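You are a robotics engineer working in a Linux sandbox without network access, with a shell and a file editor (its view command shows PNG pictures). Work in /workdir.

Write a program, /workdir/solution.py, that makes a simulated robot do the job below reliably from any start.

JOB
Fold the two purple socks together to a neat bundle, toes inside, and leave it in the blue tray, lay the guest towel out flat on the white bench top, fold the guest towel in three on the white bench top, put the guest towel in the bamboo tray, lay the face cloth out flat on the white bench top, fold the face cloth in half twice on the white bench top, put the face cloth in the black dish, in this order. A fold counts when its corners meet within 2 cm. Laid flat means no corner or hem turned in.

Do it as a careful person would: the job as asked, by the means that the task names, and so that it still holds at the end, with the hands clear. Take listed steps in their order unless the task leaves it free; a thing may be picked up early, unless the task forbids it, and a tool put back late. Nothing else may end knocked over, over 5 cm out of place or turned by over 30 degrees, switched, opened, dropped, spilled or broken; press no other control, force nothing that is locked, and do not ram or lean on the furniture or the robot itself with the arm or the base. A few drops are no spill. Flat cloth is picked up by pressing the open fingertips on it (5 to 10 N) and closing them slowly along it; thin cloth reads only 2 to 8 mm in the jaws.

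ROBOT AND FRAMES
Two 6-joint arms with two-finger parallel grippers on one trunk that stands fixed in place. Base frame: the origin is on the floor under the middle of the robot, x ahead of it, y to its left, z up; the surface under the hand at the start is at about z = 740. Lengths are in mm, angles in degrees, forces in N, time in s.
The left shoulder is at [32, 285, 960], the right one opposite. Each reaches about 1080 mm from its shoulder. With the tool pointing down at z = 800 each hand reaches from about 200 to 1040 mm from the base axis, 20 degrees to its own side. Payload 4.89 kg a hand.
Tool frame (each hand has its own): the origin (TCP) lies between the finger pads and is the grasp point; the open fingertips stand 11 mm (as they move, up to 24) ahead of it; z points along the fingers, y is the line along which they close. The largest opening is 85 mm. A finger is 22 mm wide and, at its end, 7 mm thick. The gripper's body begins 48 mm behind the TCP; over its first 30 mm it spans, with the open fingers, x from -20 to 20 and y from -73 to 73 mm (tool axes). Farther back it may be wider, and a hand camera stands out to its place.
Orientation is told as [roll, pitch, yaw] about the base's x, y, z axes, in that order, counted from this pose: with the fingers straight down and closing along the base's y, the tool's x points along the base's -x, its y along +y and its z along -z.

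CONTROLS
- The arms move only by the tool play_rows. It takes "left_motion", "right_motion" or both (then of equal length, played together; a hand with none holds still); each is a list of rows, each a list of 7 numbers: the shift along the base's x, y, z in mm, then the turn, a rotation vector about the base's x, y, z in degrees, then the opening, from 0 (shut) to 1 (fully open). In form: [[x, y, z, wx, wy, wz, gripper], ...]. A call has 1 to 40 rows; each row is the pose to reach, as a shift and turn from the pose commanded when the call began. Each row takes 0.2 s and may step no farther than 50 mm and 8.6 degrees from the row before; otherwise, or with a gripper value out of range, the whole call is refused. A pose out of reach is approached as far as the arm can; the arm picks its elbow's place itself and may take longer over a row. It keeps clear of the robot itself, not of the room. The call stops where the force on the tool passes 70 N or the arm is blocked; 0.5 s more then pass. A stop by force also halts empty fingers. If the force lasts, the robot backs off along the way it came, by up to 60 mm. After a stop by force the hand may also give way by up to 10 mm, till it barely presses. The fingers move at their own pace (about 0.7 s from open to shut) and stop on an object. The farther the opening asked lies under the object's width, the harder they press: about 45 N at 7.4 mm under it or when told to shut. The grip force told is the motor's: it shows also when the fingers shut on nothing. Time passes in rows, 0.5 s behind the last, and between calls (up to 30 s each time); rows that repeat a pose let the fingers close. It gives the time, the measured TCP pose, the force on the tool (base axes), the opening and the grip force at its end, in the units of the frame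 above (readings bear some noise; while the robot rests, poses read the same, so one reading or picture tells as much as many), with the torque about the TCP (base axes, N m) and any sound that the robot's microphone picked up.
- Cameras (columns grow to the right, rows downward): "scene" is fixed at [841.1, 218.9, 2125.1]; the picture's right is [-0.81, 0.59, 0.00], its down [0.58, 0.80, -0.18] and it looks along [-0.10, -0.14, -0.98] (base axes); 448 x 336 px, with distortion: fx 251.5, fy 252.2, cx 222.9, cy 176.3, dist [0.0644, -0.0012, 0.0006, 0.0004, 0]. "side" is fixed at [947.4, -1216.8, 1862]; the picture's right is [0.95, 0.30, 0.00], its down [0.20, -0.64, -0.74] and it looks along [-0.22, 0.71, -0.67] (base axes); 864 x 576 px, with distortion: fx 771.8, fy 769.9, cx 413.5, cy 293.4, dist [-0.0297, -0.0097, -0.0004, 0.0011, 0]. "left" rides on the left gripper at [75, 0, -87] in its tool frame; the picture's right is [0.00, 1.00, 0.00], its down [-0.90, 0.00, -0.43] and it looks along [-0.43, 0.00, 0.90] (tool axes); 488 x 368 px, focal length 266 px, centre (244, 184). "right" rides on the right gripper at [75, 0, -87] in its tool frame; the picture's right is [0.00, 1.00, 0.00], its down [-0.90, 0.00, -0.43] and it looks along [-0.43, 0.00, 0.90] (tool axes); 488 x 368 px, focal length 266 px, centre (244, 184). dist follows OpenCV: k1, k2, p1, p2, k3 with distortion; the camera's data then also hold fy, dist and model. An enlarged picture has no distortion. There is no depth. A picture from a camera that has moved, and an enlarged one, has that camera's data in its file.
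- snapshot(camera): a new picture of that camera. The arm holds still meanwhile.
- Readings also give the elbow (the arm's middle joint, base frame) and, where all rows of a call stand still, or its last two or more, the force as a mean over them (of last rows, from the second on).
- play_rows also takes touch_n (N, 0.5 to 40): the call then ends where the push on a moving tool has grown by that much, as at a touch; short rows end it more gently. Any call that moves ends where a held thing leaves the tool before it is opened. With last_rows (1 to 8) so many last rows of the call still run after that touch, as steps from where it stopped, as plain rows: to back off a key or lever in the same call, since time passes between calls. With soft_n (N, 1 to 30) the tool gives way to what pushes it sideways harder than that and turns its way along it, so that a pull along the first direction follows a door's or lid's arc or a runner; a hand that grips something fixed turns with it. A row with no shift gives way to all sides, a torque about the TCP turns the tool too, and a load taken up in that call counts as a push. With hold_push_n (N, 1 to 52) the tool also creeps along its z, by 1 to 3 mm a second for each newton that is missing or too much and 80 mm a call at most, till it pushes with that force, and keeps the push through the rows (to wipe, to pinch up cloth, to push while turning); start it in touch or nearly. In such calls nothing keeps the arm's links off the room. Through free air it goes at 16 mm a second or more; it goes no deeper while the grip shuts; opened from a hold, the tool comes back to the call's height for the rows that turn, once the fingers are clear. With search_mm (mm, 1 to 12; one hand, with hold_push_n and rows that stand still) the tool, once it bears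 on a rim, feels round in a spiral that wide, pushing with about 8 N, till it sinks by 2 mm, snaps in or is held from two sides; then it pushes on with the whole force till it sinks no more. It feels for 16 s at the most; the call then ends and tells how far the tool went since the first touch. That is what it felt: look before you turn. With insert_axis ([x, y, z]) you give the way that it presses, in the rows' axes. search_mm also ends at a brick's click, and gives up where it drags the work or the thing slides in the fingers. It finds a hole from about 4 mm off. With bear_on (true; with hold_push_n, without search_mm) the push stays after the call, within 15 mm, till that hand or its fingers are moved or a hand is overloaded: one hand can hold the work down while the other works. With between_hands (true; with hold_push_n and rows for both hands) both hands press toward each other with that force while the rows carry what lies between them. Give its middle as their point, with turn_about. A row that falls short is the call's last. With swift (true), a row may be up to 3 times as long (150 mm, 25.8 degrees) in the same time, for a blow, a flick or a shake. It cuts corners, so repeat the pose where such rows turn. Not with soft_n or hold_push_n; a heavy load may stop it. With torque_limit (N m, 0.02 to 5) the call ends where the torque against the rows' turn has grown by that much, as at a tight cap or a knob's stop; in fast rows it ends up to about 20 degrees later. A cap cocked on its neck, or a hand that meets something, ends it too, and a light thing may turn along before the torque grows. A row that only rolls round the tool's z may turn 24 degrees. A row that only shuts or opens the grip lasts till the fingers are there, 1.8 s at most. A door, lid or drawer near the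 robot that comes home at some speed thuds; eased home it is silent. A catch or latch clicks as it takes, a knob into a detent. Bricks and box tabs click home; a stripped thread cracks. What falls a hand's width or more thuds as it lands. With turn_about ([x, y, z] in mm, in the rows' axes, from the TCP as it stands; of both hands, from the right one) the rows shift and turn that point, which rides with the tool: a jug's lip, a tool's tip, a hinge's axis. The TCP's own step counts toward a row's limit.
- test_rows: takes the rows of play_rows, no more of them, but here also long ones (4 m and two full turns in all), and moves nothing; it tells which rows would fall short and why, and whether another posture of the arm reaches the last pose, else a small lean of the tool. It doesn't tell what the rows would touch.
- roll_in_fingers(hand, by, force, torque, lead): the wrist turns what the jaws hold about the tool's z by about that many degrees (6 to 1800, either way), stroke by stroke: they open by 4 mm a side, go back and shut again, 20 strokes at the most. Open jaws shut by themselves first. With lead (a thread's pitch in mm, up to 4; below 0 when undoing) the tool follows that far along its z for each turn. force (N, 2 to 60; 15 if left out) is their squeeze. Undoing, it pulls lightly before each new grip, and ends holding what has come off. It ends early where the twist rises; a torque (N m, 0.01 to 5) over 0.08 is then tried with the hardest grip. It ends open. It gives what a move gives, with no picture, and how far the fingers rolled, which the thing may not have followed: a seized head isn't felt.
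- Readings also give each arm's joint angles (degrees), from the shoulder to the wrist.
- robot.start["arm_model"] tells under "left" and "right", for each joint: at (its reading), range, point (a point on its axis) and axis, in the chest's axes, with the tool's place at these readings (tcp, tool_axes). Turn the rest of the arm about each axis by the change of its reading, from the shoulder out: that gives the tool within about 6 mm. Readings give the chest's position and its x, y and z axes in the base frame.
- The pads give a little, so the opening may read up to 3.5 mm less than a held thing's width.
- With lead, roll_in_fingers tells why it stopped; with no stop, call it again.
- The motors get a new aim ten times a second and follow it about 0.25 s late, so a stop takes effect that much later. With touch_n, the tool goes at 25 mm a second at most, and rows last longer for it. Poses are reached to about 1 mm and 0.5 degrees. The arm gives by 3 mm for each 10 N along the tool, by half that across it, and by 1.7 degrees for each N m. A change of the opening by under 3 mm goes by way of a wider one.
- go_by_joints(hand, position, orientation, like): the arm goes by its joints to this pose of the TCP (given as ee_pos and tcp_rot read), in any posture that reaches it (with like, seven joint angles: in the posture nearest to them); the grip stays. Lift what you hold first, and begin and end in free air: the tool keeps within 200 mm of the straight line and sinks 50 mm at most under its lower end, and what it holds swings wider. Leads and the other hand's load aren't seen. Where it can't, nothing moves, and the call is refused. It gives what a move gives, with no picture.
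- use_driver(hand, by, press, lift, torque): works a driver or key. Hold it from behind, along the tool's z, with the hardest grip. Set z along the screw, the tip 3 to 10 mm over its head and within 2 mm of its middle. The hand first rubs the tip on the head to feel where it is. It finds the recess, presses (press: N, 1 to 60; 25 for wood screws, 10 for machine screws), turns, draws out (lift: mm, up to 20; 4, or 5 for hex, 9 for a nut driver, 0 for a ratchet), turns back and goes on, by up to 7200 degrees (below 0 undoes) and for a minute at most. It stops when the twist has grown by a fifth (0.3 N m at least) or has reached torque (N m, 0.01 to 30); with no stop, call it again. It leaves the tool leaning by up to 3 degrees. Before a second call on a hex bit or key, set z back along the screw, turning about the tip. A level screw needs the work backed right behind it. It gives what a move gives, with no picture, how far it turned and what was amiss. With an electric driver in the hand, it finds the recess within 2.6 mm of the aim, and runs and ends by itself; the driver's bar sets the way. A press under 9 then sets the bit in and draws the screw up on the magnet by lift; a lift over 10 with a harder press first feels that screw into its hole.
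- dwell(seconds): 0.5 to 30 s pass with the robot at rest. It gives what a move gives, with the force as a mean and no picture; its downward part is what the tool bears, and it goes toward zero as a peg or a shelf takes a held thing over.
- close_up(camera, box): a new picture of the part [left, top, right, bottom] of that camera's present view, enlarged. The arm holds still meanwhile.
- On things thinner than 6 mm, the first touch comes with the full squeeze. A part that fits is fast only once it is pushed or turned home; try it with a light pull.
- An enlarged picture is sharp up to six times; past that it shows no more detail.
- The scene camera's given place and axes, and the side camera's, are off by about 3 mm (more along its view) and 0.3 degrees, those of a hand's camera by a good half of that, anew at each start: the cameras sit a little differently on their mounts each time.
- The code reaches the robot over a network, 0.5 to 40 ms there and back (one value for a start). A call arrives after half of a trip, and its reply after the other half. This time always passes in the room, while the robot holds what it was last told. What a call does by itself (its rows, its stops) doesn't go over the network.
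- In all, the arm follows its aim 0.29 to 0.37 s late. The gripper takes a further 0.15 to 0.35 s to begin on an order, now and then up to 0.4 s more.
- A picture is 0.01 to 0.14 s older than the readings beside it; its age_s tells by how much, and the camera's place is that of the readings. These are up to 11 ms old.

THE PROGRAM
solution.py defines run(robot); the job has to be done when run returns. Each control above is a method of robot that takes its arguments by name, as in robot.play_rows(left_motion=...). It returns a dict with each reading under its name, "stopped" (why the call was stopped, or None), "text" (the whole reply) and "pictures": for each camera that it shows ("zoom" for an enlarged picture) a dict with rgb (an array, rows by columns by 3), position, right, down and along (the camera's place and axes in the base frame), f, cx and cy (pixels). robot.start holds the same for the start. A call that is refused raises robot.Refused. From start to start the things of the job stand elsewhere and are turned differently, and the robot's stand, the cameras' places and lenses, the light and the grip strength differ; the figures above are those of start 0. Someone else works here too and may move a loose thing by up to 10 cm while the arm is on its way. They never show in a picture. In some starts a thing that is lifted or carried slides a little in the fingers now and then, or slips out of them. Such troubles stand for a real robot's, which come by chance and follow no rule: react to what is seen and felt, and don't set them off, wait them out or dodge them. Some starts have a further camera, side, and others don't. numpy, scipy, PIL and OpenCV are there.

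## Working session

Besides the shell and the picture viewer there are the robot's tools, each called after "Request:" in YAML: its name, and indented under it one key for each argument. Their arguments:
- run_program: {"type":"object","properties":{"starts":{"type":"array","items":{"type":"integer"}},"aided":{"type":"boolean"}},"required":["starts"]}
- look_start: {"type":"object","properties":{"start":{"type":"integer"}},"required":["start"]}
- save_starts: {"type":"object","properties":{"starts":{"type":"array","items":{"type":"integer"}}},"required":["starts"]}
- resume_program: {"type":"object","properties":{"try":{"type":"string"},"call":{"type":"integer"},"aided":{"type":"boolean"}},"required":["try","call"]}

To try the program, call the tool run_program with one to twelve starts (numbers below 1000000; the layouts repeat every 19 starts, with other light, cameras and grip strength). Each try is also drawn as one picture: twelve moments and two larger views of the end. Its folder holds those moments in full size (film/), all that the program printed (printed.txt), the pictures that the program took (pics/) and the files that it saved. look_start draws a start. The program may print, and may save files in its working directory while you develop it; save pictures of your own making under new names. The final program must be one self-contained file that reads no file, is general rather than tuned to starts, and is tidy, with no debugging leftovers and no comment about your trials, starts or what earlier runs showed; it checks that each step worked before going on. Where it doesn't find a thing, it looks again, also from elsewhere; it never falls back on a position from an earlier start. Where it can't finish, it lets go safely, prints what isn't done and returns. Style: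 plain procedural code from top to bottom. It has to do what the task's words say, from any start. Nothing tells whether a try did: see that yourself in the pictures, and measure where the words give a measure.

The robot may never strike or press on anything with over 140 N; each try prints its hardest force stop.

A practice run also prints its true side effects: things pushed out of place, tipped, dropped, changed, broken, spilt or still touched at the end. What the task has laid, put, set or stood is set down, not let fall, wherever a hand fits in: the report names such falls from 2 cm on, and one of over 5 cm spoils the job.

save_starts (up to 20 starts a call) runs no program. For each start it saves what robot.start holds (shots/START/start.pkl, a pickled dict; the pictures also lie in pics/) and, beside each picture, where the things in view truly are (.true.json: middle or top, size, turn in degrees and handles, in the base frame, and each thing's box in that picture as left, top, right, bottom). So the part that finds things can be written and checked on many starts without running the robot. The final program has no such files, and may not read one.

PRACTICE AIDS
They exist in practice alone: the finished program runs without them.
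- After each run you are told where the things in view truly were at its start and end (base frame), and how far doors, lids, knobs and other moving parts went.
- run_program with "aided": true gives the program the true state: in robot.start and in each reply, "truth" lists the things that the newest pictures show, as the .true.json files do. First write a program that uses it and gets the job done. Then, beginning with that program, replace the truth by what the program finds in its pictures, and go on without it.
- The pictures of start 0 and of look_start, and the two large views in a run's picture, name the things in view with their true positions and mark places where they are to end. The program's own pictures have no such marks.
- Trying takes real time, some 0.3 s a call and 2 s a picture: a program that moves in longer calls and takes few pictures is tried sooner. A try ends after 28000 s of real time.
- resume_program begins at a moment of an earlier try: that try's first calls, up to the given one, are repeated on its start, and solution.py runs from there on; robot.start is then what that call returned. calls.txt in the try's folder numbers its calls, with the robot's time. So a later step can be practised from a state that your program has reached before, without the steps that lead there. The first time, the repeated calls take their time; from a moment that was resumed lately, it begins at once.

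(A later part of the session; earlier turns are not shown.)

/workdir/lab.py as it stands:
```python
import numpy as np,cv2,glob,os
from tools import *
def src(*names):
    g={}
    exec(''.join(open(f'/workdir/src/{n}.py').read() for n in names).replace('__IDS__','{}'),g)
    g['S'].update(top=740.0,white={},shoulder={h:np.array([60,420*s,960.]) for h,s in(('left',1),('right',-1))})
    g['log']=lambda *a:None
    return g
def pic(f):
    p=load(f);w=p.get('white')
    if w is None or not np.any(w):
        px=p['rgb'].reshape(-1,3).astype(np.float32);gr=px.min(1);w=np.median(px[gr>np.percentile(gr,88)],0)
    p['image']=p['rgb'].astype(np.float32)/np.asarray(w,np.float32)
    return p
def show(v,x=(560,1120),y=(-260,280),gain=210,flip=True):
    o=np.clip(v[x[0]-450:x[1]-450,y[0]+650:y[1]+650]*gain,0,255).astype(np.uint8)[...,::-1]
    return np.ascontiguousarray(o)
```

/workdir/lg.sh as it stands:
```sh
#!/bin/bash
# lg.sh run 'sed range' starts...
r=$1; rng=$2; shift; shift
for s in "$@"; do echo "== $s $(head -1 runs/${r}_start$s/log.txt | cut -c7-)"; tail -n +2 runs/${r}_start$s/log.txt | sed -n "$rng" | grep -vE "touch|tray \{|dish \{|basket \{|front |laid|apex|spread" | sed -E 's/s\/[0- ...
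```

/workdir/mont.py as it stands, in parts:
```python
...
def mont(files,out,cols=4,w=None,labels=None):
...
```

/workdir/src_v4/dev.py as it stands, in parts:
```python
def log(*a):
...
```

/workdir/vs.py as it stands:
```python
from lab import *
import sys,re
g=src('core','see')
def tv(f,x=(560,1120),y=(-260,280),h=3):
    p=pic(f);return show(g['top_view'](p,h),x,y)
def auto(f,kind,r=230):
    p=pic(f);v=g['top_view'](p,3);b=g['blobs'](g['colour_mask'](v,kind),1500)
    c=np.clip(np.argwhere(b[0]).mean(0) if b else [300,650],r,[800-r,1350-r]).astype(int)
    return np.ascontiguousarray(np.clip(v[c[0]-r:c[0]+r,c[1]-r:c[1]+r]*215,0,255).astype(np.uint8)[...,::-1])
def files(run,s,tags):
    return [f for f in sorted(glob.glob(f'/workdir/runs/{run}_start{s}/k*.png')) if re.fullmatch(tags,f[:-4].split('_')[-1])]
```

Request:
run_program:
  starts: [96,98,100,101,103,104,105,107,109,110,112,113]
  aided: true

```text
start 96: the program ran to its end; ended at 269 s after 121 calls; force stops 0; side effects: none; picture: runs/012_start96/film.png
truly, at the start (base frame, mm): sock tray top [703.0, 524.0, 745.0], turned -86.0 degrees; purple sock middle [668.0, -39.0, 742.0]; purple sock middle [927.0, -12.0, 742.0]; guest towel middle [737.0, -440.0, 777.0]; white bench top top [938.0, 33.0, 740.0], turned -90.0 degrees; bath tray top [949.0, 406.0, 745.0], turned -86.0 degrees; face cloth middle [854.0, -432.0, 767.0]; cloth dish top [708.0, 313.0, 745.0], turned -90.0 degrees; brown laundry basket middle [773.0, -385.0, 772.0], turned -93.0 degrees; black dish middle [708.0, 313.0, 751.0], turned -90.0 degrees
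truly, at the end (base frame, mm): sock tray top [703.0, 524.0, 745.0], turned -86.0 degrees; purple sock middle [698.0, 533.0, 760.0]; purple sock middle [705.0, 531.0, 762.0]; guest towel middle [737.0, -440.0, 777.0]; white bench top top [938.0, 33.0, 740.0], turned -90.0 degrees; bath tray top [949.0, 406.0, 745.0], turned -86.0 degrees; face cloth middle [697.0, 307.0, 757.0]; cloth dish top [708.0, 321.0, 745.0], turned -90.0 degrees; black dish middle [708.0, 321.0, 751.0], turned -90.0 degrees; brown laundry basket middle [773.0, -385.0, 772.0], turned -93.0 degrees; blue tray middle [703.0, 524.0, 756.0], turned -86.0 degrees; bamboo tray middle [949.0, 406.0, 753.0], turned -86.0 degrees; room door lever middle [399.0, 672.0, 1021.0], turned to -0.0 degrees (shut 0.0, open 40.0)
truly, parts that move: room door lever turns from 0 (shut) to 40 (open) degrees: -0 at the start, -0 to -0 on the way, -0 at the end
Done.

start 98: the program ran to its end; ended at 353 s after 164 calls; force stops 0; side effects: none; picture: runs/012_start98/film.png
truly, at the start (base frame, mm): sock tray top [698.0, 516.0, 745.0], turned -89.0 degrees; purple sock middle [717.0, -13.0, 742.0]; purple sock middle [878.0, -21.0, 743.0]; guest towel middle [808.0, -447.0, 777.0]; white bench top top [938.0, 33.0, 740.0], turned -90.0 degrees; bath tray top [937.0, 427.0, 745.0], turned -87.0 degrees; face cloth middle [925.0, -433.0, 767.0]; cloth dish top [708.0, 313.0, 745.0], turned -90.0 degrees; black dish middle [708.0, 313.0, 751.0], turned -90.0 degrees; brown laundry basket middle [842.0, -391.0, 772.0], turned -90.0 degrees
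truly, at the end (base frame, mm): sock tray top [698.0, 516.0, 745.0], turned -89.0 degrees; purple sock middle [684.0, 501.0, 762.0]; purple sock middle [683.0, 500.0, 763.0]; guest towel middle [809.0, -447.0, 777.0]; white bench top top [938.0, 33.0, 740.0], turned -90.0 degrees; bath tray top [937.0, 427.0, 745.0], turned -87.0 degrees; face cloth middle [704.0, 307.0, 758.0]; cloth dish top [708.0, 320.0, 745.0], turned -90.0 degrees; black dish middle [708.0, 320.0, 751.0], turned -90.0 degrees; brown laundry basket middle [842.0, -391.0, 772.0], turned -90.0 degrees; blue tray middle [698.0, 516.0, 756.0], turned -89.0 degrees; bamboo tray middle [937.0, 427.0, 753.0], turned -87.0 degrees; room door lever middle [399.0, 672.0, 1021.0], turned to -0.0 degrees (shut 0.0, open 40.0)
truly, parts that move: room door lever turns from 0 (shut) to 40 (open) degrees: -0 at the start, -0 to -0 on the way, -0 at the end
Done.

start 100: the program ran to its end; ended at 333 s after 150 calls; force stops 0; side effects: none; picture: runs/012_start100/film.png
truly, at the start (base frame, mm): sock tray top [718.0, 524.0, 745.0], turned -89.0 degrees; purple sock middle [928.0, -23.0, 742.0]; purple sock middle [717.0, -6.0, 742.0]; guest towel middle [738.0, -444.0, 777.0]; white bench top top [938.0, 33.0, 740.0], turned -90.0 degrees; bath tray top [933.0, 409.0, 745.0], turned -93.0 degrees; face cloth middle [855.0, -431.0, 767.0]; cloth dish top [708.0, 313.0, 745.0], turned -90.0 degrees; brown laundry basket middle [772.0, -388.0, 772.0], turned -90.0 degrees; black dish middle [708.0, 313.0, 751.0], turned -90.0 degrees
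truly, at the end (base frame, mm): sock tray top [718.0, 524.0, 745.0], turned -89.0 degrees; purple sock middle [719.0, 513.0, 761.0]; purple sock middle [728.0, 513.0, 762.0]; guest towel middle [738.0, -444.0, 776.0]; white bench top top [938.0, 33.0, 740.0], turned -90.0 degrees; bath tray top [933.0, 409.0, 745.0], turned -93.0 degrees; face cloth middle [701.0, 310.0, 758.0]; cloth dish top [708.0, 322.0, 745.0], turned -90.0 degrees; black dish middle [708.0, 322.0, 751.0], turned -90.0 degrees; brown laundry basket middle [772.0, -388.0, 772.0], turned -90.0 degrees; blue tray middle [718.0, 524.0, 756.0], turned -89.0 degrees; bamboo tray middle [933.0, 409.0, 753.0], turned -93.0 degrees; room door lever middle [399.0, 672.0, 1021.0], turned to -0.0 degrees (shut 0.0, open 40.0)
truly, parts that move: room door lever turns from 0 (shut) to 40 (open) degrees: -0 at the start, -0 to -0 on the way, -0 at the end
Done.

start 101: the program ran to its end; ended at 428 s after 192 calls; force stops 0; side effects: none; picture: runs/012_start101/film.png
truly, at the start (base frame, mm): sock tray top [705.0, 520.0, 745.0], turned -89.0 degrees; purple sock middle [878.0, -24.0, 742.0]; purple sock middle [668.0, 25.0, 742.0]; guest towel middle [769.0, -444.0, 777.0]; white bench top top [938.0, 33.0, 740.0], turned -90.0 degrees; bath tray top [932.0, 420.0, 745.0], turned -86.0 degrees; face cloth middle [885.0, -430.0, 767.0]; cloth dish top [708.0, 313.0, 745.0], turned -90.0 degrees; black dish middle [708.0, 313.0, 751.0], turned -90.0 degrees; brown laundry basket middle [803.0, -387.0, 772.0], turned -90.0 degrees; blue tray middle [705.0, 520.0, 756.0], turned -89.0 degrees
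truly, at the end (base frame, mm): sock tray top [705.0, 520.0, 745.0], turned -89.0 degrees; purple sock middle [699.0, 509.0, 759.0]; purple sock middle [709.0, 511.0, 758.0]; guest towel middle [769.0, -444.0, 777.0]; white bench top top [938.0, 33.0, 740.0], turned -90.0 degrees; bath tray top [932.0, 420.0, 745.0], turned -86.0 degrees; face cloth middle [707.0, 316.0, 758.0]; cloth dish top [707.0, 326.0, 745.0], turned -91.0 degrees; black dish middle [707.0, 326.0, 751.0], turned -91.0 degrees; brown laundry basket middle [803.0, -387.0, 772.0], turned -90.0 degrees; blue tray middle [705.0, 520.0, 756.0], turned -89.0 degrees; bamboo tray middle [932.0, 420.0, 753.0], turned -86.0 degrees
Done.

start 103: the program ran to its end; ended at 323 s after 148 calls; force stops 0; side effects: none; picture: runs/012_start103/film.png
truly, at the start (base frame, mm): sock tray top [738.0, 518.0, 745.0], turned -91.0 degrees; purple sock middle [928.0, -20.0, 742.0]; purple sock middle [717.0, 12.0, 742.0]; guest towel middle [826.0, -438.0, 777.0]; white bench top top [938.0, 33.0, 740.0], turned -90.0 degrees; bath tray top [951.0, 413.0, 745.0], turned -91.0 degrees; face cloth middle [944.0, -435.0, 767.0]; cloth dish top [708.0, 313.0, 745.0], turned -90.0 degrees; black dish middle [708.0, 313.0, 751.0], turned -90.0 degrees; brown laundry basket middle [865.0, -385.0, 772.0], turned -95.0 degrees
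truly, at the end (base frame, mm): sock tray top [738.0, 518.0, 745.0], turned -91.0 degrees; purple sock middle [720.0, 520.0, 761.0]; purple sock middle [725.0, 518.0, 762.0]; guest towel middle [827.0, -438.0, 777.0]; white bench top top [938.0, 33.0, 740.0], turned -90.0 degrees; bath tray top [951.0, 413.0, 745.0], turned -91.0 degrees; face cloth middle [703.0, 311.0, 759.0]; cloth dish top [708.0, 321.0, 745.0], turned -90.0 degrees; black dish middle [708.0, 321.0, 751.0], turned -90.0 degrees; brown laundry basket middle [865.0, -385.0, 772.0], turned -95.0 degrees; blue tray middle [738.0, 518.0, 756.0], turned -91.0 degrees; bamboo tray middle [951.0, 413.0, 753.0], turned -91.0 degrees; room door lever middle [399.0, 672.0, 1021.0], turned to -0.0 degrees (shut 0.0, open 40.0)
truly, parts that move: room door lever turns from 0 (shut) to 40 (open) degrees: -0 at the start, -0 to -0 on the way, -0 at the end
Done.

start 104: the program ran to its end; ended at 359 s after 162 calls; force stops 0; side effects: none; picture: runs/012_start104/film.png
truly, at the start (base frame, mm): sock tray top [712.0, 520.0, 745.0], turned -84.0 degrees; purple sock middle [718.0, -12.0, 742.0]; purple sock middle [927.0, -12.0, 742.0]; guest towel middle [786.0, -438.0, 777.0]; white bench top top [938.0, 33.0, 740.0], turned -90.0 degrees; bath tray top [945.0, 427.0, 745.0], turned -86.0 degrees; face cloth middle [903.0, -425.0, 767.0]; cloth dish top [708.0, 313.0, 745.0], turned -90.0 degrees; black dish middle [708.0, 313.0, 751.0], turned -90.0 degrees; brown laundry basket middle [820.0, -382.0, 772.0], turned -90.0 degrees
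truly, at the end (base frame, mm): sock tray top [712.0, 520.0, 745.0], turned -84.0 degrees; purple sock middle [701.0, 524.0, 763.0]; purple sock middle [698.0, 523.0, 761.0]; guest towel middle [786.0, -438.0, 776.0]; white bench top top [938.0, 33.0, 740.0], turned -90.0 degrees; bath tray top [945.0, 427.0, 745.0], turned -86.0 degrees; face cloth middle [696.0, 316.0, 758.0]; cloth dish top [708.0, 324.0, 745.0], turned -90.0 degrees; black dish middle [708.0, 324.0, 751.0], turned -90.0 degrees; brown laundry basket middle [820.0, -382.0, 772.0], turned -90.0 degrees; blue tray middle [712.0, 520.0, 756.0], turned -84.0 degrees; bamboo tray middle [945.0, 427.0, 753.0], turned -86.0 degrees; room door lever middle [399.0, 672.0, 1021.0], turned to -0.0 degrees (shut 0.0, open 40.0)
truly, parts that move: room door lever turns from 0 (shut) to 40 (open) degrees: -0 at the start, -0 to -0 on the way, -0 at the end
Done.

start 105: the program ran to its end; ended at 403 s after 183 calls; force stops 0; side effects: none; picture: runs/012_start105/film.png
truly, at the start (base frame, mm): sock tray top [696.0, 509.0, 745.0], turned -89.0 degrees; purple sock middle [718.0, 24.0, 742.0]; purple sock middle [879.0, -26.0, 743.0]; guest towel middle [730.0, -438.0, 777.0]; white bench top top [938.0, 33.0, 740.0], turned -90.0 degrees; bath tray top [932.0, 426.0, 745.0], turned -94.0 degrees; face cloth middle [846.0, -424.0, 767.0]; cloth dish top [708.0, 313.0, 745.0], turned -90.0 degrees; black dish middle [708.0, 313.0, 751.0], turned -90.0 degrees; brown laundry basket middle [764.0, -381.0, 772.0], turned -90.0 degrees; blue tray middle [696.0, 509.0, 756.0], turned -89.0 degrees; bamboo tray middle [932.0, 426.0, 753.0], turned -94.0 degrees
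truly, at the end (base frame, mm): sock tray top [696.0, 509.0, 745.0], turned -89.0 degrees; purple sock middle [715.0, 500.0, 759.0]; purple sock middle [699.0, 494.0, 761.0]; guest towel middle [730.0, -438.0, 777.0]; white bench top top [938.0, 33.0, 740.0], turned -90.0 degrees; bath tray top [932.0, 426.0, 745.0], turned -94.0 degrees; face cloth middle [700.0, 320.0, 758.0]; cloth dish top [709.0, 325.0, 745.0], turned -89.0 degrees; black dish middle [709.0, 325.0, 751.0], turned -89.0 degrees; brown laundry basket middle [764.0, -381.0, 772.0], turned -90.0 degrees; blue tray middle [696.0, 509.0, 756.0], turned -89.0 degrees; bamboo tray middle [932.0, 426.0, 753.0], turned -94.0 degrees; room door lever middle [399.0, 672.0, 1021.0], turned to -0.0 degrees (shut 0.0, open 40.0)
truly, parts that move: room door lever turns from 0 (shut) to 40 (open) degrees: -0 at the start, -0 to -0 on the way, -0 at the end
Done.

start 107: the program ran to its end; ended at 309 s after 146 calls; force stops 0; side effects: none; picture: runs/012_start107/film.png
truly, at the start (base frame, mm): sock tray top [709.0, 521.0, 745.0], turned -88.0 degrees; purple sock middle [718.0, -9.0, 742.0]; purple sock middle [878.0, -24.0, 743.0]; guest towel middle [772.0, -435.0, 777.0]; white bench top top [938.0, 33.0, 740.0], turned -90.0 degrees; bath tray top [939.0, 398.0, 745.0], turned -87.0 degrees; face cloth middle [888.0, -416.0, 767.0]; cloth dish top [708.0, 313.0, 745.0], turned -90.0 degrees; brown laundry basket middle [803.0, -377.0, 772.0], turned -87.0 degrees; black dish middle [708.0, 313.0, 751.0], turned -90.0 degrees
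truly, at the end (base frame, mm): sock tray top [709.0, 521.0, 745.0], turned -88.0 degrees; purple sock middle [727.0, 517.0, 762.0]; purple sock middle [711.0, 516.0, 764.0]; guest towel middle [772.0, -435.0, 777.0]; white bench top top [938.0, 33.0, 740.0], turned -90.0 degrees; bath tray top [939.0, 398.0, 745.0], turned -87.0 degrees; face cloth middle [699.0, 313.0, 757.0]; cloth dish top [709.0, 324.0, 745.0], turned -89.0 degrees; black dish middle [709.0, 324.0, 751.0], turned -89.0 degrees; brown laundry basket middle [803.0, -377.0, 772.0], turned -87.0 degrees; blue tray middle [709.0, 521.0, 756.0], turned -88.0 degrees; bamboo tray middle [939.0, 398.0, 753.0], turned -87.0 degrees; room door lever middle [399.0, 672.0, 1021.0], turned to -0.0 degrees (shut 0.0, open 40.0)
truly, parts that move: room door lever turns from 0 (shut) to 40 (open) degrees: -0 at the start, -0 to -0 on the way, -0 at the end
Done.

start 109: the program ran to its end; ended at 322 s after 141 calls; force stops 0; side effects: none; picture: runs/012_start109/film.png
truly, at the start (base frame, mm): sock tray top [698.0, 507.0, 745.0], turned -87.0 degrees; purple sock middle [878.0, 13.0, 742.0]; purple sock middle [718.0, -3.0, 743.0]; guest towel middle [749.0, -432.0, 777.0]; white bench top top [938.0, 33.0, 740.0], turned -90.0 degrees; bath tray top [943.0, 436.0, 745.0], turned -92.0 degrees; face cloth middle [867.0, -425.0, 767.0]; cloth dish top [708.0, 313.0, 745.0], turned -90.0 degrees; black dish middle [708.0, 313.0, 751.0], turned -90.0 degrees; brown laundry basket middle [787.0, -377.0, 772.0], turned -94.0 degrees
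truly, at the end (base frame, mm): sock tray top [698.0, 507.0, 745.0], turned -87.0 degrees; purple sock middle [704.0, 505.0, 766.0]; purple sock middle [701.0, 503.0, 764.0]; guest towel middle [750.0, -434.0, 777.0]; white bench top top [938.0, 33.0, 740.0], turned -90.0 degrees; bath tray top [943.0, 436.0, 745.0], turned -92.0 degrees; face cloth middle [706.0, 317.0, 758.0]; cloth dish top [708.0, 318.0, 745.0], turned -90.0 degrees; black dish middle [708.0, 318.0, 751.0], turned -90.0 degrees; brown laundry basket middle [787.0, -379.0, 772.0], turned -93.0 degrees; blue tray middle [698.0, 507.0, 756.0], turned -87.0 degrees; bamboo tray middle [943.0, 436.0, 753.0], turned -92.0 degrees; room door lever middle [399.0, 672.0, 1021.0], turned to -0.0 degrees (shut 0.0, open 40.0)
truly, parts that move: room door lever turns from 0 (shut) to 40 (open) degrees: -0 at the start, -0 to -0 on the way, -0 at the end
Done.

start 110: the program ran to its end; ended at 414 s after 183 calls; force stops 0; side effects: none; picture: runs/012_start110/film.png
truly, at the start (base frame, mm): sock tray top [715.0, 532.0, 745.0], turned -90.0 degrees; purple sock middle [669.0, -15.0, 742.0]; purple sock middle [928.0, -6.0, 742.0]; guest towel middle [753.0, -437.0, 777.0]; white bench top top [938.0, 33.0, 740.0], turned -90.0 degrees; bath tray top [938.0, 401.0, 745.0], turned -94.0 degrees; face cloth middle [869.0, -415.0, 767.0]; cloth dish top [708.0, 313.0, 745.0], turned -90.0 degrees; brown laundry basket middle [784.0, -378.0, 772.0], turned -86.0 degrees; black dish middle [708.0, 313.0, 751.0], turned -90.0 degrees; bamboo tray middle [938.0, 401.0, 753.0], turned -94.0 degrees
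truly, at the end (base frame, mm): sock tray top [715.0, 532.0, 745.0], turned -90.0 degrees; purple sock middle [703.0, 517.0, 762.0]; purple sock middle [703.0, 521.0, 761.0]; guest towel middle [754.0, -436.0, 776.0]; white bench top top [938.0, 33.0, 740.0], turned -90.0 degrees; bath tray top [938.0, 401.0, 745.0], turned -94.0 degrees; face cloth middle [704.0, 316.0, 758.0]; cloth dish top [708.0, 322.0, 745.0], turned -89.0 degrees; black dish middle [708.0, 322.0, 751.0], turned -89.0 degrees; brown laundry basket middle [784.0, -378.0, 772.0], turned -86.0 degrees; blue tray middle [715.0, 532.0, 756.0], turned -90.0 degrees; bamboo tray middle [938.0, 401.0, 753.0], turned -94.0 degrees; room door lever middle [399.0, 672.0, 1021.0], turned to -0.0 degrees (shut 0.0, open 40.0)
truly, parts that move: room door lever turns from 0 (shut) to 40 (open) degrees: -0 at the start, -0 to -0 on the way, -0 at the end
Done.

start 112: the program ran to its end; ended at 288 s after 132 calls; force stops 0; side effects: none; picture: runs/012_start112/film.png
truly, at the start (base frame, mm): sock tray top [708.0, 508.0, 745.0], turned -90.0 degrees; purple sock middle [880.0, -2.0, 742.0]; purple sock middle [717.0, 21.0, 743.0]; guest towel middle [773.0, -430.0, 777.0]; white bench top top [938.0, 33.0, 740.0], turned -90.0 degrees; bath tray top [945.0, 425.0, 745.0], turned -88.0 degrees; face cloth middle [889.0, -412.0, 767.0]; cloth dish top [710.0, 314.0, 745.0], turned -90.0 degrees; brown laundry basket middle [805.0, -372.0, 772.0], turned -88.0 degrees; black dish middle [710.0, 314.0, 751.0], turned -90.0 degrees
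truly, at the end (base frame, mm): sock tray top [708.0, 508.0, 745.0], turned -90.0 degrees; purple sock middle [696.0, 498.0, 763.0]; purple sock middle [699.0, 499.0, 762.0]; guest towel middle [773.0, -430.0, 777.0]; white bench top top [938.0, 33.0, 740.0], turned -90.0 degrees; bath tray top [945.0, 425.0, 745.0], turned -88.0 degrees; face cloth middle [706.0, 313.0, 758.0]; cloth dish top [709.0, 322.0, 745.0], turned -90.0 degrees; black dish middle [709.0, 322.0, 751.0], turned -90.0 degrees; brown laundry basket middle [805.0, -372.0, 772.0], turned -88.0 degrees; blue tray middle [708.0, 508.0, 756.0], turned -90.0 degrees; bamboo tray middle [945.0, 425.0, 753.0], turned -88.0 degrees; room door lever middle [399.0, 672.0, 1021.0], turned to -0.0 degrees (shut 0.0, open 40.0)
truly, parts that move: room door lever turns from 0 (shut) to 40 (open) degrees: -0 at the start, -0 to -0 on the way, -0 at the end
Done.

start 113: the program ran to its end; ended at 304 s after 141 calls; force stops 0; side effects: none; picture: runs/012_start113/film.png
truly, at the start (base frame, mm): sock tray top [709.0, 518.0, 745.0], turned -99.0 degrees; purple sock middle [669.0, 4.0, 742.0]; purple sock middle [928.0, 5.0, 742.0]; guest towel middle [744.0, -442.0, 777.0]; white bench top top [938.0, 33.0, 740.0], turned -90.0 degrees; bath tray top [936.0, 402.0, 745.0], turned -92.0 degrees; face cloth middle [860.0, -422.0, 767.0]; cloth dish top [708.0, 313.0, 745.0], turned -90.0 degrees; black dish middle [708.0, 313.0, 751.0], turned -90.0 degrees; brown laundry basket middle [775.0, -384.0, 772.0], turned -87.0 degrees; blue tray middle [709.0, 518.0, 756.0], turned -99.0 degrees
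truly, at the end (base frame, mm): sock tray top [709.0, 518.0, 745.0], turned -99.0 degrees; purple sock middle [699.0, 503.0, 761.0]; purple sock middle [696.0, 505.0, 761.0]; guest towel middle [744.0, -442.0, 777.0]; white bench top top [938.0, 33.0, 740.0], turned -90.0 degrees; bath tray top [936.0, 402.0, 745.0], turned -92.0 degrees; face cloth middle [703.0, 317.0, 759.0]; cloth dish top [708.0, 320.0, 745.0], turned -90.0 degrees; black dish middle [708.0, 320.0, 751.0], turned -90.0 degrees; brown laundry basket middle [775.0, -384.0, 772.0], turned -87.0 degrees; blue tray middle [709.0, 518.0, 756.0], turned -99.0 degrees; bamboo tray middle [936.0, 402.0, 753.0], turned -92.0 degrees
Done.
```

```bash
cd /workdir; W=1300 ./lg.sh 012 '1,$p' 96 98 100 101 103 104 105 107 109 110 112 113 | sed -E 's/\|[0-9]+: (socks|quad|in tray|share|BOX tray|STEP the guest)[^|]*//g; s/angle: [0-9]+,//g; s/BOX (fold.) \[\[\[[^ ]* /\1 /g'
```

```text
== 96 {over: 9, lax: 1, most: 15}
6: socks {[938,-7],70,-1,1} {[658,-32],97,1,1} 69436 293|6: effort 4.8 1.3|17: l4.8|17: r2.4|30: fold right [819,-162] 135 turn 0|40: r8.1|50: fold left [953,179] 137 turn 0|59: l4.1|68: bundle [117,163] 15108|87: l6.3|98: bundle [114,149] 13763|98: STEP the socks bundled in the blue tray None|126: r7.3|136: length 302|144: l4|157: length 353|157: NEXT {[684,132],1,285}|164: r4.3|168: stretch True 234 4 4.6|178: HEM {left: {[704,79],0.2},right: {[737,-179],0.1}}|192: l3.3|192: r4.8|198: stretch True 234 2.7 4|209: FLAT|219: l4.6|219: r3.8|228: fold1 [136,274] [1.2,2.4] 97|235: l8|244: fold2 [141,142] [2.4,3.7] 95|256: l9.7|266: STEP the face cloth folded in the black dish None|

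== 98 {over: 5, lax: 1, most: 15}
6: socks {[727,-19],288,1,1} {[868,-27],261,-1,1} 67848 207|6: effort 8.8 17|18: l4.2|18: r3.6|31: fold left [952,147] 134 turn 0|38: l4.9|47: fold right [886,-209] 131 turn 45|55: l6.2|63: fold right [895,-146] 131 turn 0|69: r7.3|78: bundle [122,143] 14766|94: l11|104: bundle [106,129] 12030|104: STEP the socks bundled in the blue tray None|131: r9|141: length 213|148: l5.3|164: length 310|171: r5.8|188: length 375|196: l5.4|214: l3.9|219: stretch True 230 3.9 2.9|230: HEM {left: {[900,115],0.9},right: {[636,67],0}}|239: r3|245: second [900,115] [{[889,118],5.4}]|251: l4.4|255: stretch True 200 4.4 2.7|265: HEM {left: {[693,160],0.3},right: {[643,-101],0.2}}|277: l6.7|277: r4.1|283: stretch True 231 3.5 4.1|292: FLAT|302: l5.9|302: r6.1|312: fold1 [135,274] [0.2,2] 97|320: l10|329: fold2 [138,142] [-1,3] 95|341: l10

== 100 {over: 9, lax: 1, most: 15}
6: socks {[940,-32],276,1,1} {[729,-12],285,1,1} 69241 241|6: effort 8.6 8.8|17: l3.3|17: r3.9|29: fold left [620,153] 143 turn 0|38: l3.5|47: fold right [715,-211] 139 turn 60|56: l8|65: fold right [702,-144] 132 turn 0|75: r7.1|83: bundle [125,155] 15566|98: l10|108: bundle [111,140] 12730|108: STEP the socks bundled in the blue tray None|136: r7.6|147: length 221|154: l7.4|170: length 317|178: r4.8|193: length 356|199: l3.9|218: l7.3|222: stretch True 209 7 4.1|232: corner {[904,-134],4.4}|240: r3.2|250: length 375|250: NEXT {[901,-1.4],1.1,270}|256: l2.5|261: stretch True 236 2.5 2.7|271: FLAT|280: l4.4|280: r4.2|290: fold1 [136,277] [1.6,5.4] 97|297: l4.7|305: fold2 [141,145] [2.3,6.3] 95|318: l7.6|330: STEP the f

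== 101 {over: 5, lax: 1, most: 60}
6: socks {[661,18],264,-1,1} {[870,-32],262,-1,1} 68507 229|6: effort 8.8 12|18: l3.4|18: r3.2|30: fold left [965,141] 139 turn 0|39: l4.6|48: fold right [893,-223] 137 turn 60|56: r4.2|71: bundle [134,162] 17250|88: l13|99: bundle [118,141] 14013|99: STEP the socks bundled in the blue tray None|124: r8.3|135: length 240|141: l4.3|156: length 299|162: r6.8|175: length 244|182: l3.4|197: length 345|204: r6|224: r5.1|229: stretch True 223 3.4 5.1|240: HEM {left: {[637,-74],0.1},right: {[896,-141],0.4}}|248: l3.1|254: second [896,-141] [{[887,-135],3.1}]|262: r7.1|267: stretch True 211 3 6.8|277: HEM {left: {[903,111],0.4},right: {[636,102],0.2}}|284: r4.1|290: second [903,111] [{[906,107],7.6}]|296: l3.2|300: stretch True 202 3.2 3.4|311: HEM {left: {[910,115],1.6},right: {[909,-128],0.1}}|321: l7.8|321: r3.4|326: stretch True 205 7.1 3.4|338: HEM {left: {[643,141],0.3},right: {[635,-125],0}}|351: l5.7|351: r3.5|356: stretch 

== 103 {over: 9, lax: 1, most: 15}
6: socks {[940,-12],84,-1,1} {[728,18],71,-1,1} 69874 252|6: effort 1.1 5|18: l4.8|18: r3.4|30: fold right [606,-142] 140 turn 0|40: r5.7|50: fold left [735,210] 140 turn 45|59: r7.7|66: fold left [719,151] 137 turn 0|76: l5.4|84: bundle [125,154] 15553|100: l10|111: bundle [109,155] 12895|111: STEP the socks bundled in the blue tray None|134: r7.6|145: length 315|152: l5.2|169: length 343|177: r3.9|194: length 377|200: l6.3|222: l4.2|226: stretch True 222 3.5 3.9|237: HEM {left: {[895,143],0.5},right: {[990,-100],0.4}}|248: l3.8|248: r2.8|253: stretch True 243 3.8 2.8|263: FLAT|272: l8.8|272: r5.1|282: fold1 [136,276] [1.9,4.7] 97|290: l6.8|298: fold2 [138,144] [-1,5.2] 97|310: l10

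== 104 {over: 9, lax: 1, most: 15}
6: socks {[941,-5],76,-1,1} {[730,-8],78,-1,1} 69285 220|6: effort 1.1 1.3|18: l4.8|18: r3.2|30: fold right [629,-181] 143 turn 0|41: r4.9|50: fold left [715,182] 136 turn 0|57: l3.5|66: bundle [121,167] 15975|80: l9.8|91: bundle [109,153] 13115|91: STEP the socks bundled in the blue tray None|116: r8|128: length 261|136: l3.4|150: length 344|158: r3.8|170: length 388|177: l4|197: l3.6|201: stretch True 226 3.6 3.8|211: HEM {left: {[898,132],0.3},right: {[641,48],0.1}}|219: r3.6|225: second [898,132] [{[903,134],3.6}]|233: l5.2|238: stretch True 217 5.1 3.6|249: HEM {left: {[905,125],1.9},right: {[906,-121],0.1}}|259: l7.3|259: r2.5|263: stretch True 215 7.3 2.5|274: HEM {left: {[646,148],0.3},right: {[633,-121],0.1}}|286: l2.8|286: r3.7|292: stretch True 243 2.8 3.1|301: FLAT|310: l4.3|310: r4.5|319: fold1 [135,275] [0.8,3.4] 98|327: l6|336: fold2 [141,147] [

== 105 {over: 9, lax: 1, most: 15}
6: socks {[731,15],280,1,1} {[872,-36],252,-1,1} 69058 204|6: effort 23 29|17: l3.6|17: r4.3|28: fold left [991,125] 144 turn 0|37: l4|46: fold right [859,-225] 136 turn 180|53: l6|61: fold right [875,-157] 132 turn 0|69: r6.8|80: bundle [140,144] 16157|97: l12|108: bundle [121,133] 13645|108: STEP the socks bundled in the blue tray None|134: r9.6|144: length 258|153: l5.4|167: length 329|172: r4.7|188: length 287|195: l6.5|211: length 352|211: NEXT {[704,85],0.8,290}|218: r0|220: RETRY the fingers did not get the cloth|238: corner {[713,80],0.2}|244: l2.7|247:    STOP stopped in row 12 (left hand): the held thing left the tool; the commanded pose is now the measured one|247: RETRY SLIP|258: corner {[844,60],0.3}|264: l2.6|275: length 421|281: r3.5|300: r4.4|305: stretch True 247 2.1 3.7|316: HEM {left: {[670,134],0.2},right: {[637,-133],0}}|327: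 l4.8|327: r2.8|333: stretch True 238 3.6 2.8|3

== 107 {over: 9, lax: 1, most: 15}
6: socks {[870,-19],100,1,1} {[729,-4],79,-1,1} 67073 204|6: effort 8.1 3.1|17: l5.5|17: r1.8|28: fold right [963,-189] 135 turn 15|38: r4.8|47: fold left [884,173] 141 turn 0|54: l3.8|63: bundle [133,162] 16970|77: l12|88: bundle [115,141] 13523|88: STEP the socks bundled in the blue tray None|114: r10|125: length 270|132: l6.3|147: length 350|154: r6|174: r2.6|180: stretch True 219 4.1 2.6|190: HEM {left: {[661,-9.6],0},right: {[890,-129],0}}|197: l4.2|203: second [890,-129] [{[891,-124],3.3}]|210: r4|215: stretch True 217 4.2 4|225: HEM {left: {[900,116],0.9},right: {[907,-136],2}}|234: l3.1|234: r3.4|239: stretch True 224 3.1 3.3|249: FLAT|260: l6|260: r4.8|269: fold1 [135,272] [0.9,0.2] 97|277: l6|286: fold2 [139,141] [0.5,2.4] 95|297: l11

== 109 {over: 9, lax: 1, most: 15}
7: socks {[868,15],104,1,1} {[725,1],84,-1,1} 68430 219|7: effort 14 1.3|19: l2.9|19: r2.7|30: fold right [974,-151] 137 turn 0|39: r3.7|48: fold left [866,196] 130 turn 0|56: l4.4|66: bundle [120,161] 15375|80: l9.3|92: bundle [107,143] 11807|92: STEP the socks bundled in the blue tray None|120: r8.4|130: length 282|136: l4.8|151: length 287|158: r4.4|172: length 289|178: l4.6|191: length 286|199: r3.7|214: length 370|214: NEXT {[697,-124],0.1,276}|221: l3.8|225: stretch True 232 3.8 3.2|235: HEM {left: {[698,163],0},right: {[658,-103],0.1}}|246: l3|246: r4.3|252: stretch True 230 2.3 4.3|262: FLAT|272: l4.2|272: r4.2|281: fold1 [135,274] [0.7,2.2] 97|289: l7.9|298: fold2 [137,147] [-1.5,8.2] 96|309: l12

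== 110 {over: 5, lax: 1, most: 15}
8: socks {[938,-13],281,1,1} {[659,-21],251,-1,1} 69214 316|8: effort 6.7 8.8|19: l4.1|19: r3.7|33: fold left [777,134] 134 turn 0|40: l4.2|49: fold right [643,-201] 131 turn 45|57: l7.1|65: fold right [665,-140] 131 turn 0|72: r3.4|81: fold right [664,-131] 122 turn 0|89: r3.3|98: bundle [114,154] 13772|115: l11|125: bundle [114,139] 13364|125: STEP the socks bundled in the blue tray None|153: r8.8|163: length 279|171: l5.2|186: length 330|196: r7.6|209: length 340|218: l7.2|232: length 309|239: r7.2|256: length 317|263: l4.1|280: length 351|288: r8.4|308: r3.4|313: stretch True 236 3.9 3.4|324: HEM {left: {[805,203],0.2},right: {[650,-17],0.1}}|335: l4|335: r6.8|342: stretch True 237 3.4 6.3|352: FLAT|363: l6.4|363: r6.6|373: fold1 [135,273] [-0,1] 98|381: l9.5|390: fold2 [139,142] [0.9,3.7] 96|401: l12

== 112 {over: 5, lax: 1, most: 15}
6: socks {[727,18],284,1,1} {[869,-3],249,-1,1} 66762 217|6: effort 8.8 16|18: l3.2|18: r3.7|29: fold left [989,147] 135 turn 0|38: l4.3|47: fold right [850,-185] 129 turn 60|54: l6.1|62: fold right [871,-126] 128 turn 0|70: r4.6|80: bundle [123,160] 15655|96: l9.4|107: bundle [111,142] 13098|107: STEP the socks bundled in the blue tray None|134: r8|144: length 273|152: l3.6|165: length 318|172: r2.8|185: length 394|193: l5.5|212: l4|216: stretch True 202 3.7 2.2|226: FLAT|236: l4.8|236: r4.1|246: fold1 [136,272] [1.1,0.8] 98|254: l9.2|262: fold2 [135,141] [-3.2,2.9] 96|275: l8.4|284: STEP the face cloth folded in the black dish None|

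== 113 {over: 9, lax: 1, most: 15}
6: socks {[657,-1],253,-1,1} {[935,-1],280,1,1} 69016 303|6: effort 7 6.7|19: l6|19: r3.7|32: fold left [769,159] 135 turn 0|42: l4.8|50: fold right [648,-187] 136 turn 45|58: l7.6|65: fold right [664,-120] 131 turn 0|74: r5.7|82: bundle [111,152] 13990|99: l10|110: bundle [121,131] 14191|110: STEP the socks bundled in the blue tray None|137: r7.8|148: length 279|158: l5.5|172: length 354|179: r7.1|199: r4.1|204: stretch True 176 5.5 3.8|214: HEM {left: {[729,151],0.1},right: {[623,-96],0.1}}|226: l4.2|226: r4.8|232: stretch True 233 3.7 3.9|242: FLAT|252: l6.2|252: r6.4|263: fold1 [134,273] [-0.4,1.6] 97|270: l7.7|279: fold2 [140,143] [1.4,4.2] 96|291: l14|301: STEP the face cloth folded in the black dish None|
```

```bash
cd /workdir; cat > m2.py <<'E'
from vs import *; from mont import mont
import sys
def crop(f,kind,r,h,k=2):
    p=pic(f);v=g['top_view'](p,h);b=g['blobs'](g['colour_mask'](v,kind),1500)
    c=np.argwhere(b[0]).mean(0).astype(int)
    v=np.pad(v,((r,r),(r,r),(0,0)))
    v=np.clip(v[c[0]:c[0]+2*r,c[1]:c[1]+2*r]*(255 if kind=='cloth' else 330),0,255).astype(np.uint8)[...,::-1]
    v=cv2.resize(v,None,fx=k,fy=k,interpolation=cv2.INTER_CUBIC)
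    cv2.line(v,(10,30),(10+20*k,30),(0,0,255),2)
    return v
if __name__=='__main__':
    run=sys.argv[1];ss=sys.argv[2:]
    A=[];B=[];C=[];D=[]
    for s in ss:
        A.append(crop(files(run,s,'sfold')[-1],'sock',105,15));B.append(crop(files(run,s,'tray')[0],'sock',105,25))
    ims=[];lab=[]
    for i in range(0,len(ss),6):
        ims+=A[i:i+6]+B[i:i+6];lab+=ss[i:i+6]*2
    mont(ims,'v/a.png',6,300,lab)
    ims=[];lab=[]
    for s in ss:
        C.append(crop(files(run,s,'fold2')[-1],'cloth',95,10));D.append(crop(files(run,s,'tray')[-1],'cloth',95,15))
    for i in range(0,len(ss),6):
        ims+=C[i:i+6]+D[i:i+6];lab+=[s+' '+open(f'runs/{run}_start{s}/log.txt').readline()[7:16] for s in ss[i:i+6]]*2
    mont(ims,'v/b.png',6,300,lab)
E
python m2.py 012 96 98 100 101 103 104 105 107 109 110 112 113
```

```text
(no output)
```

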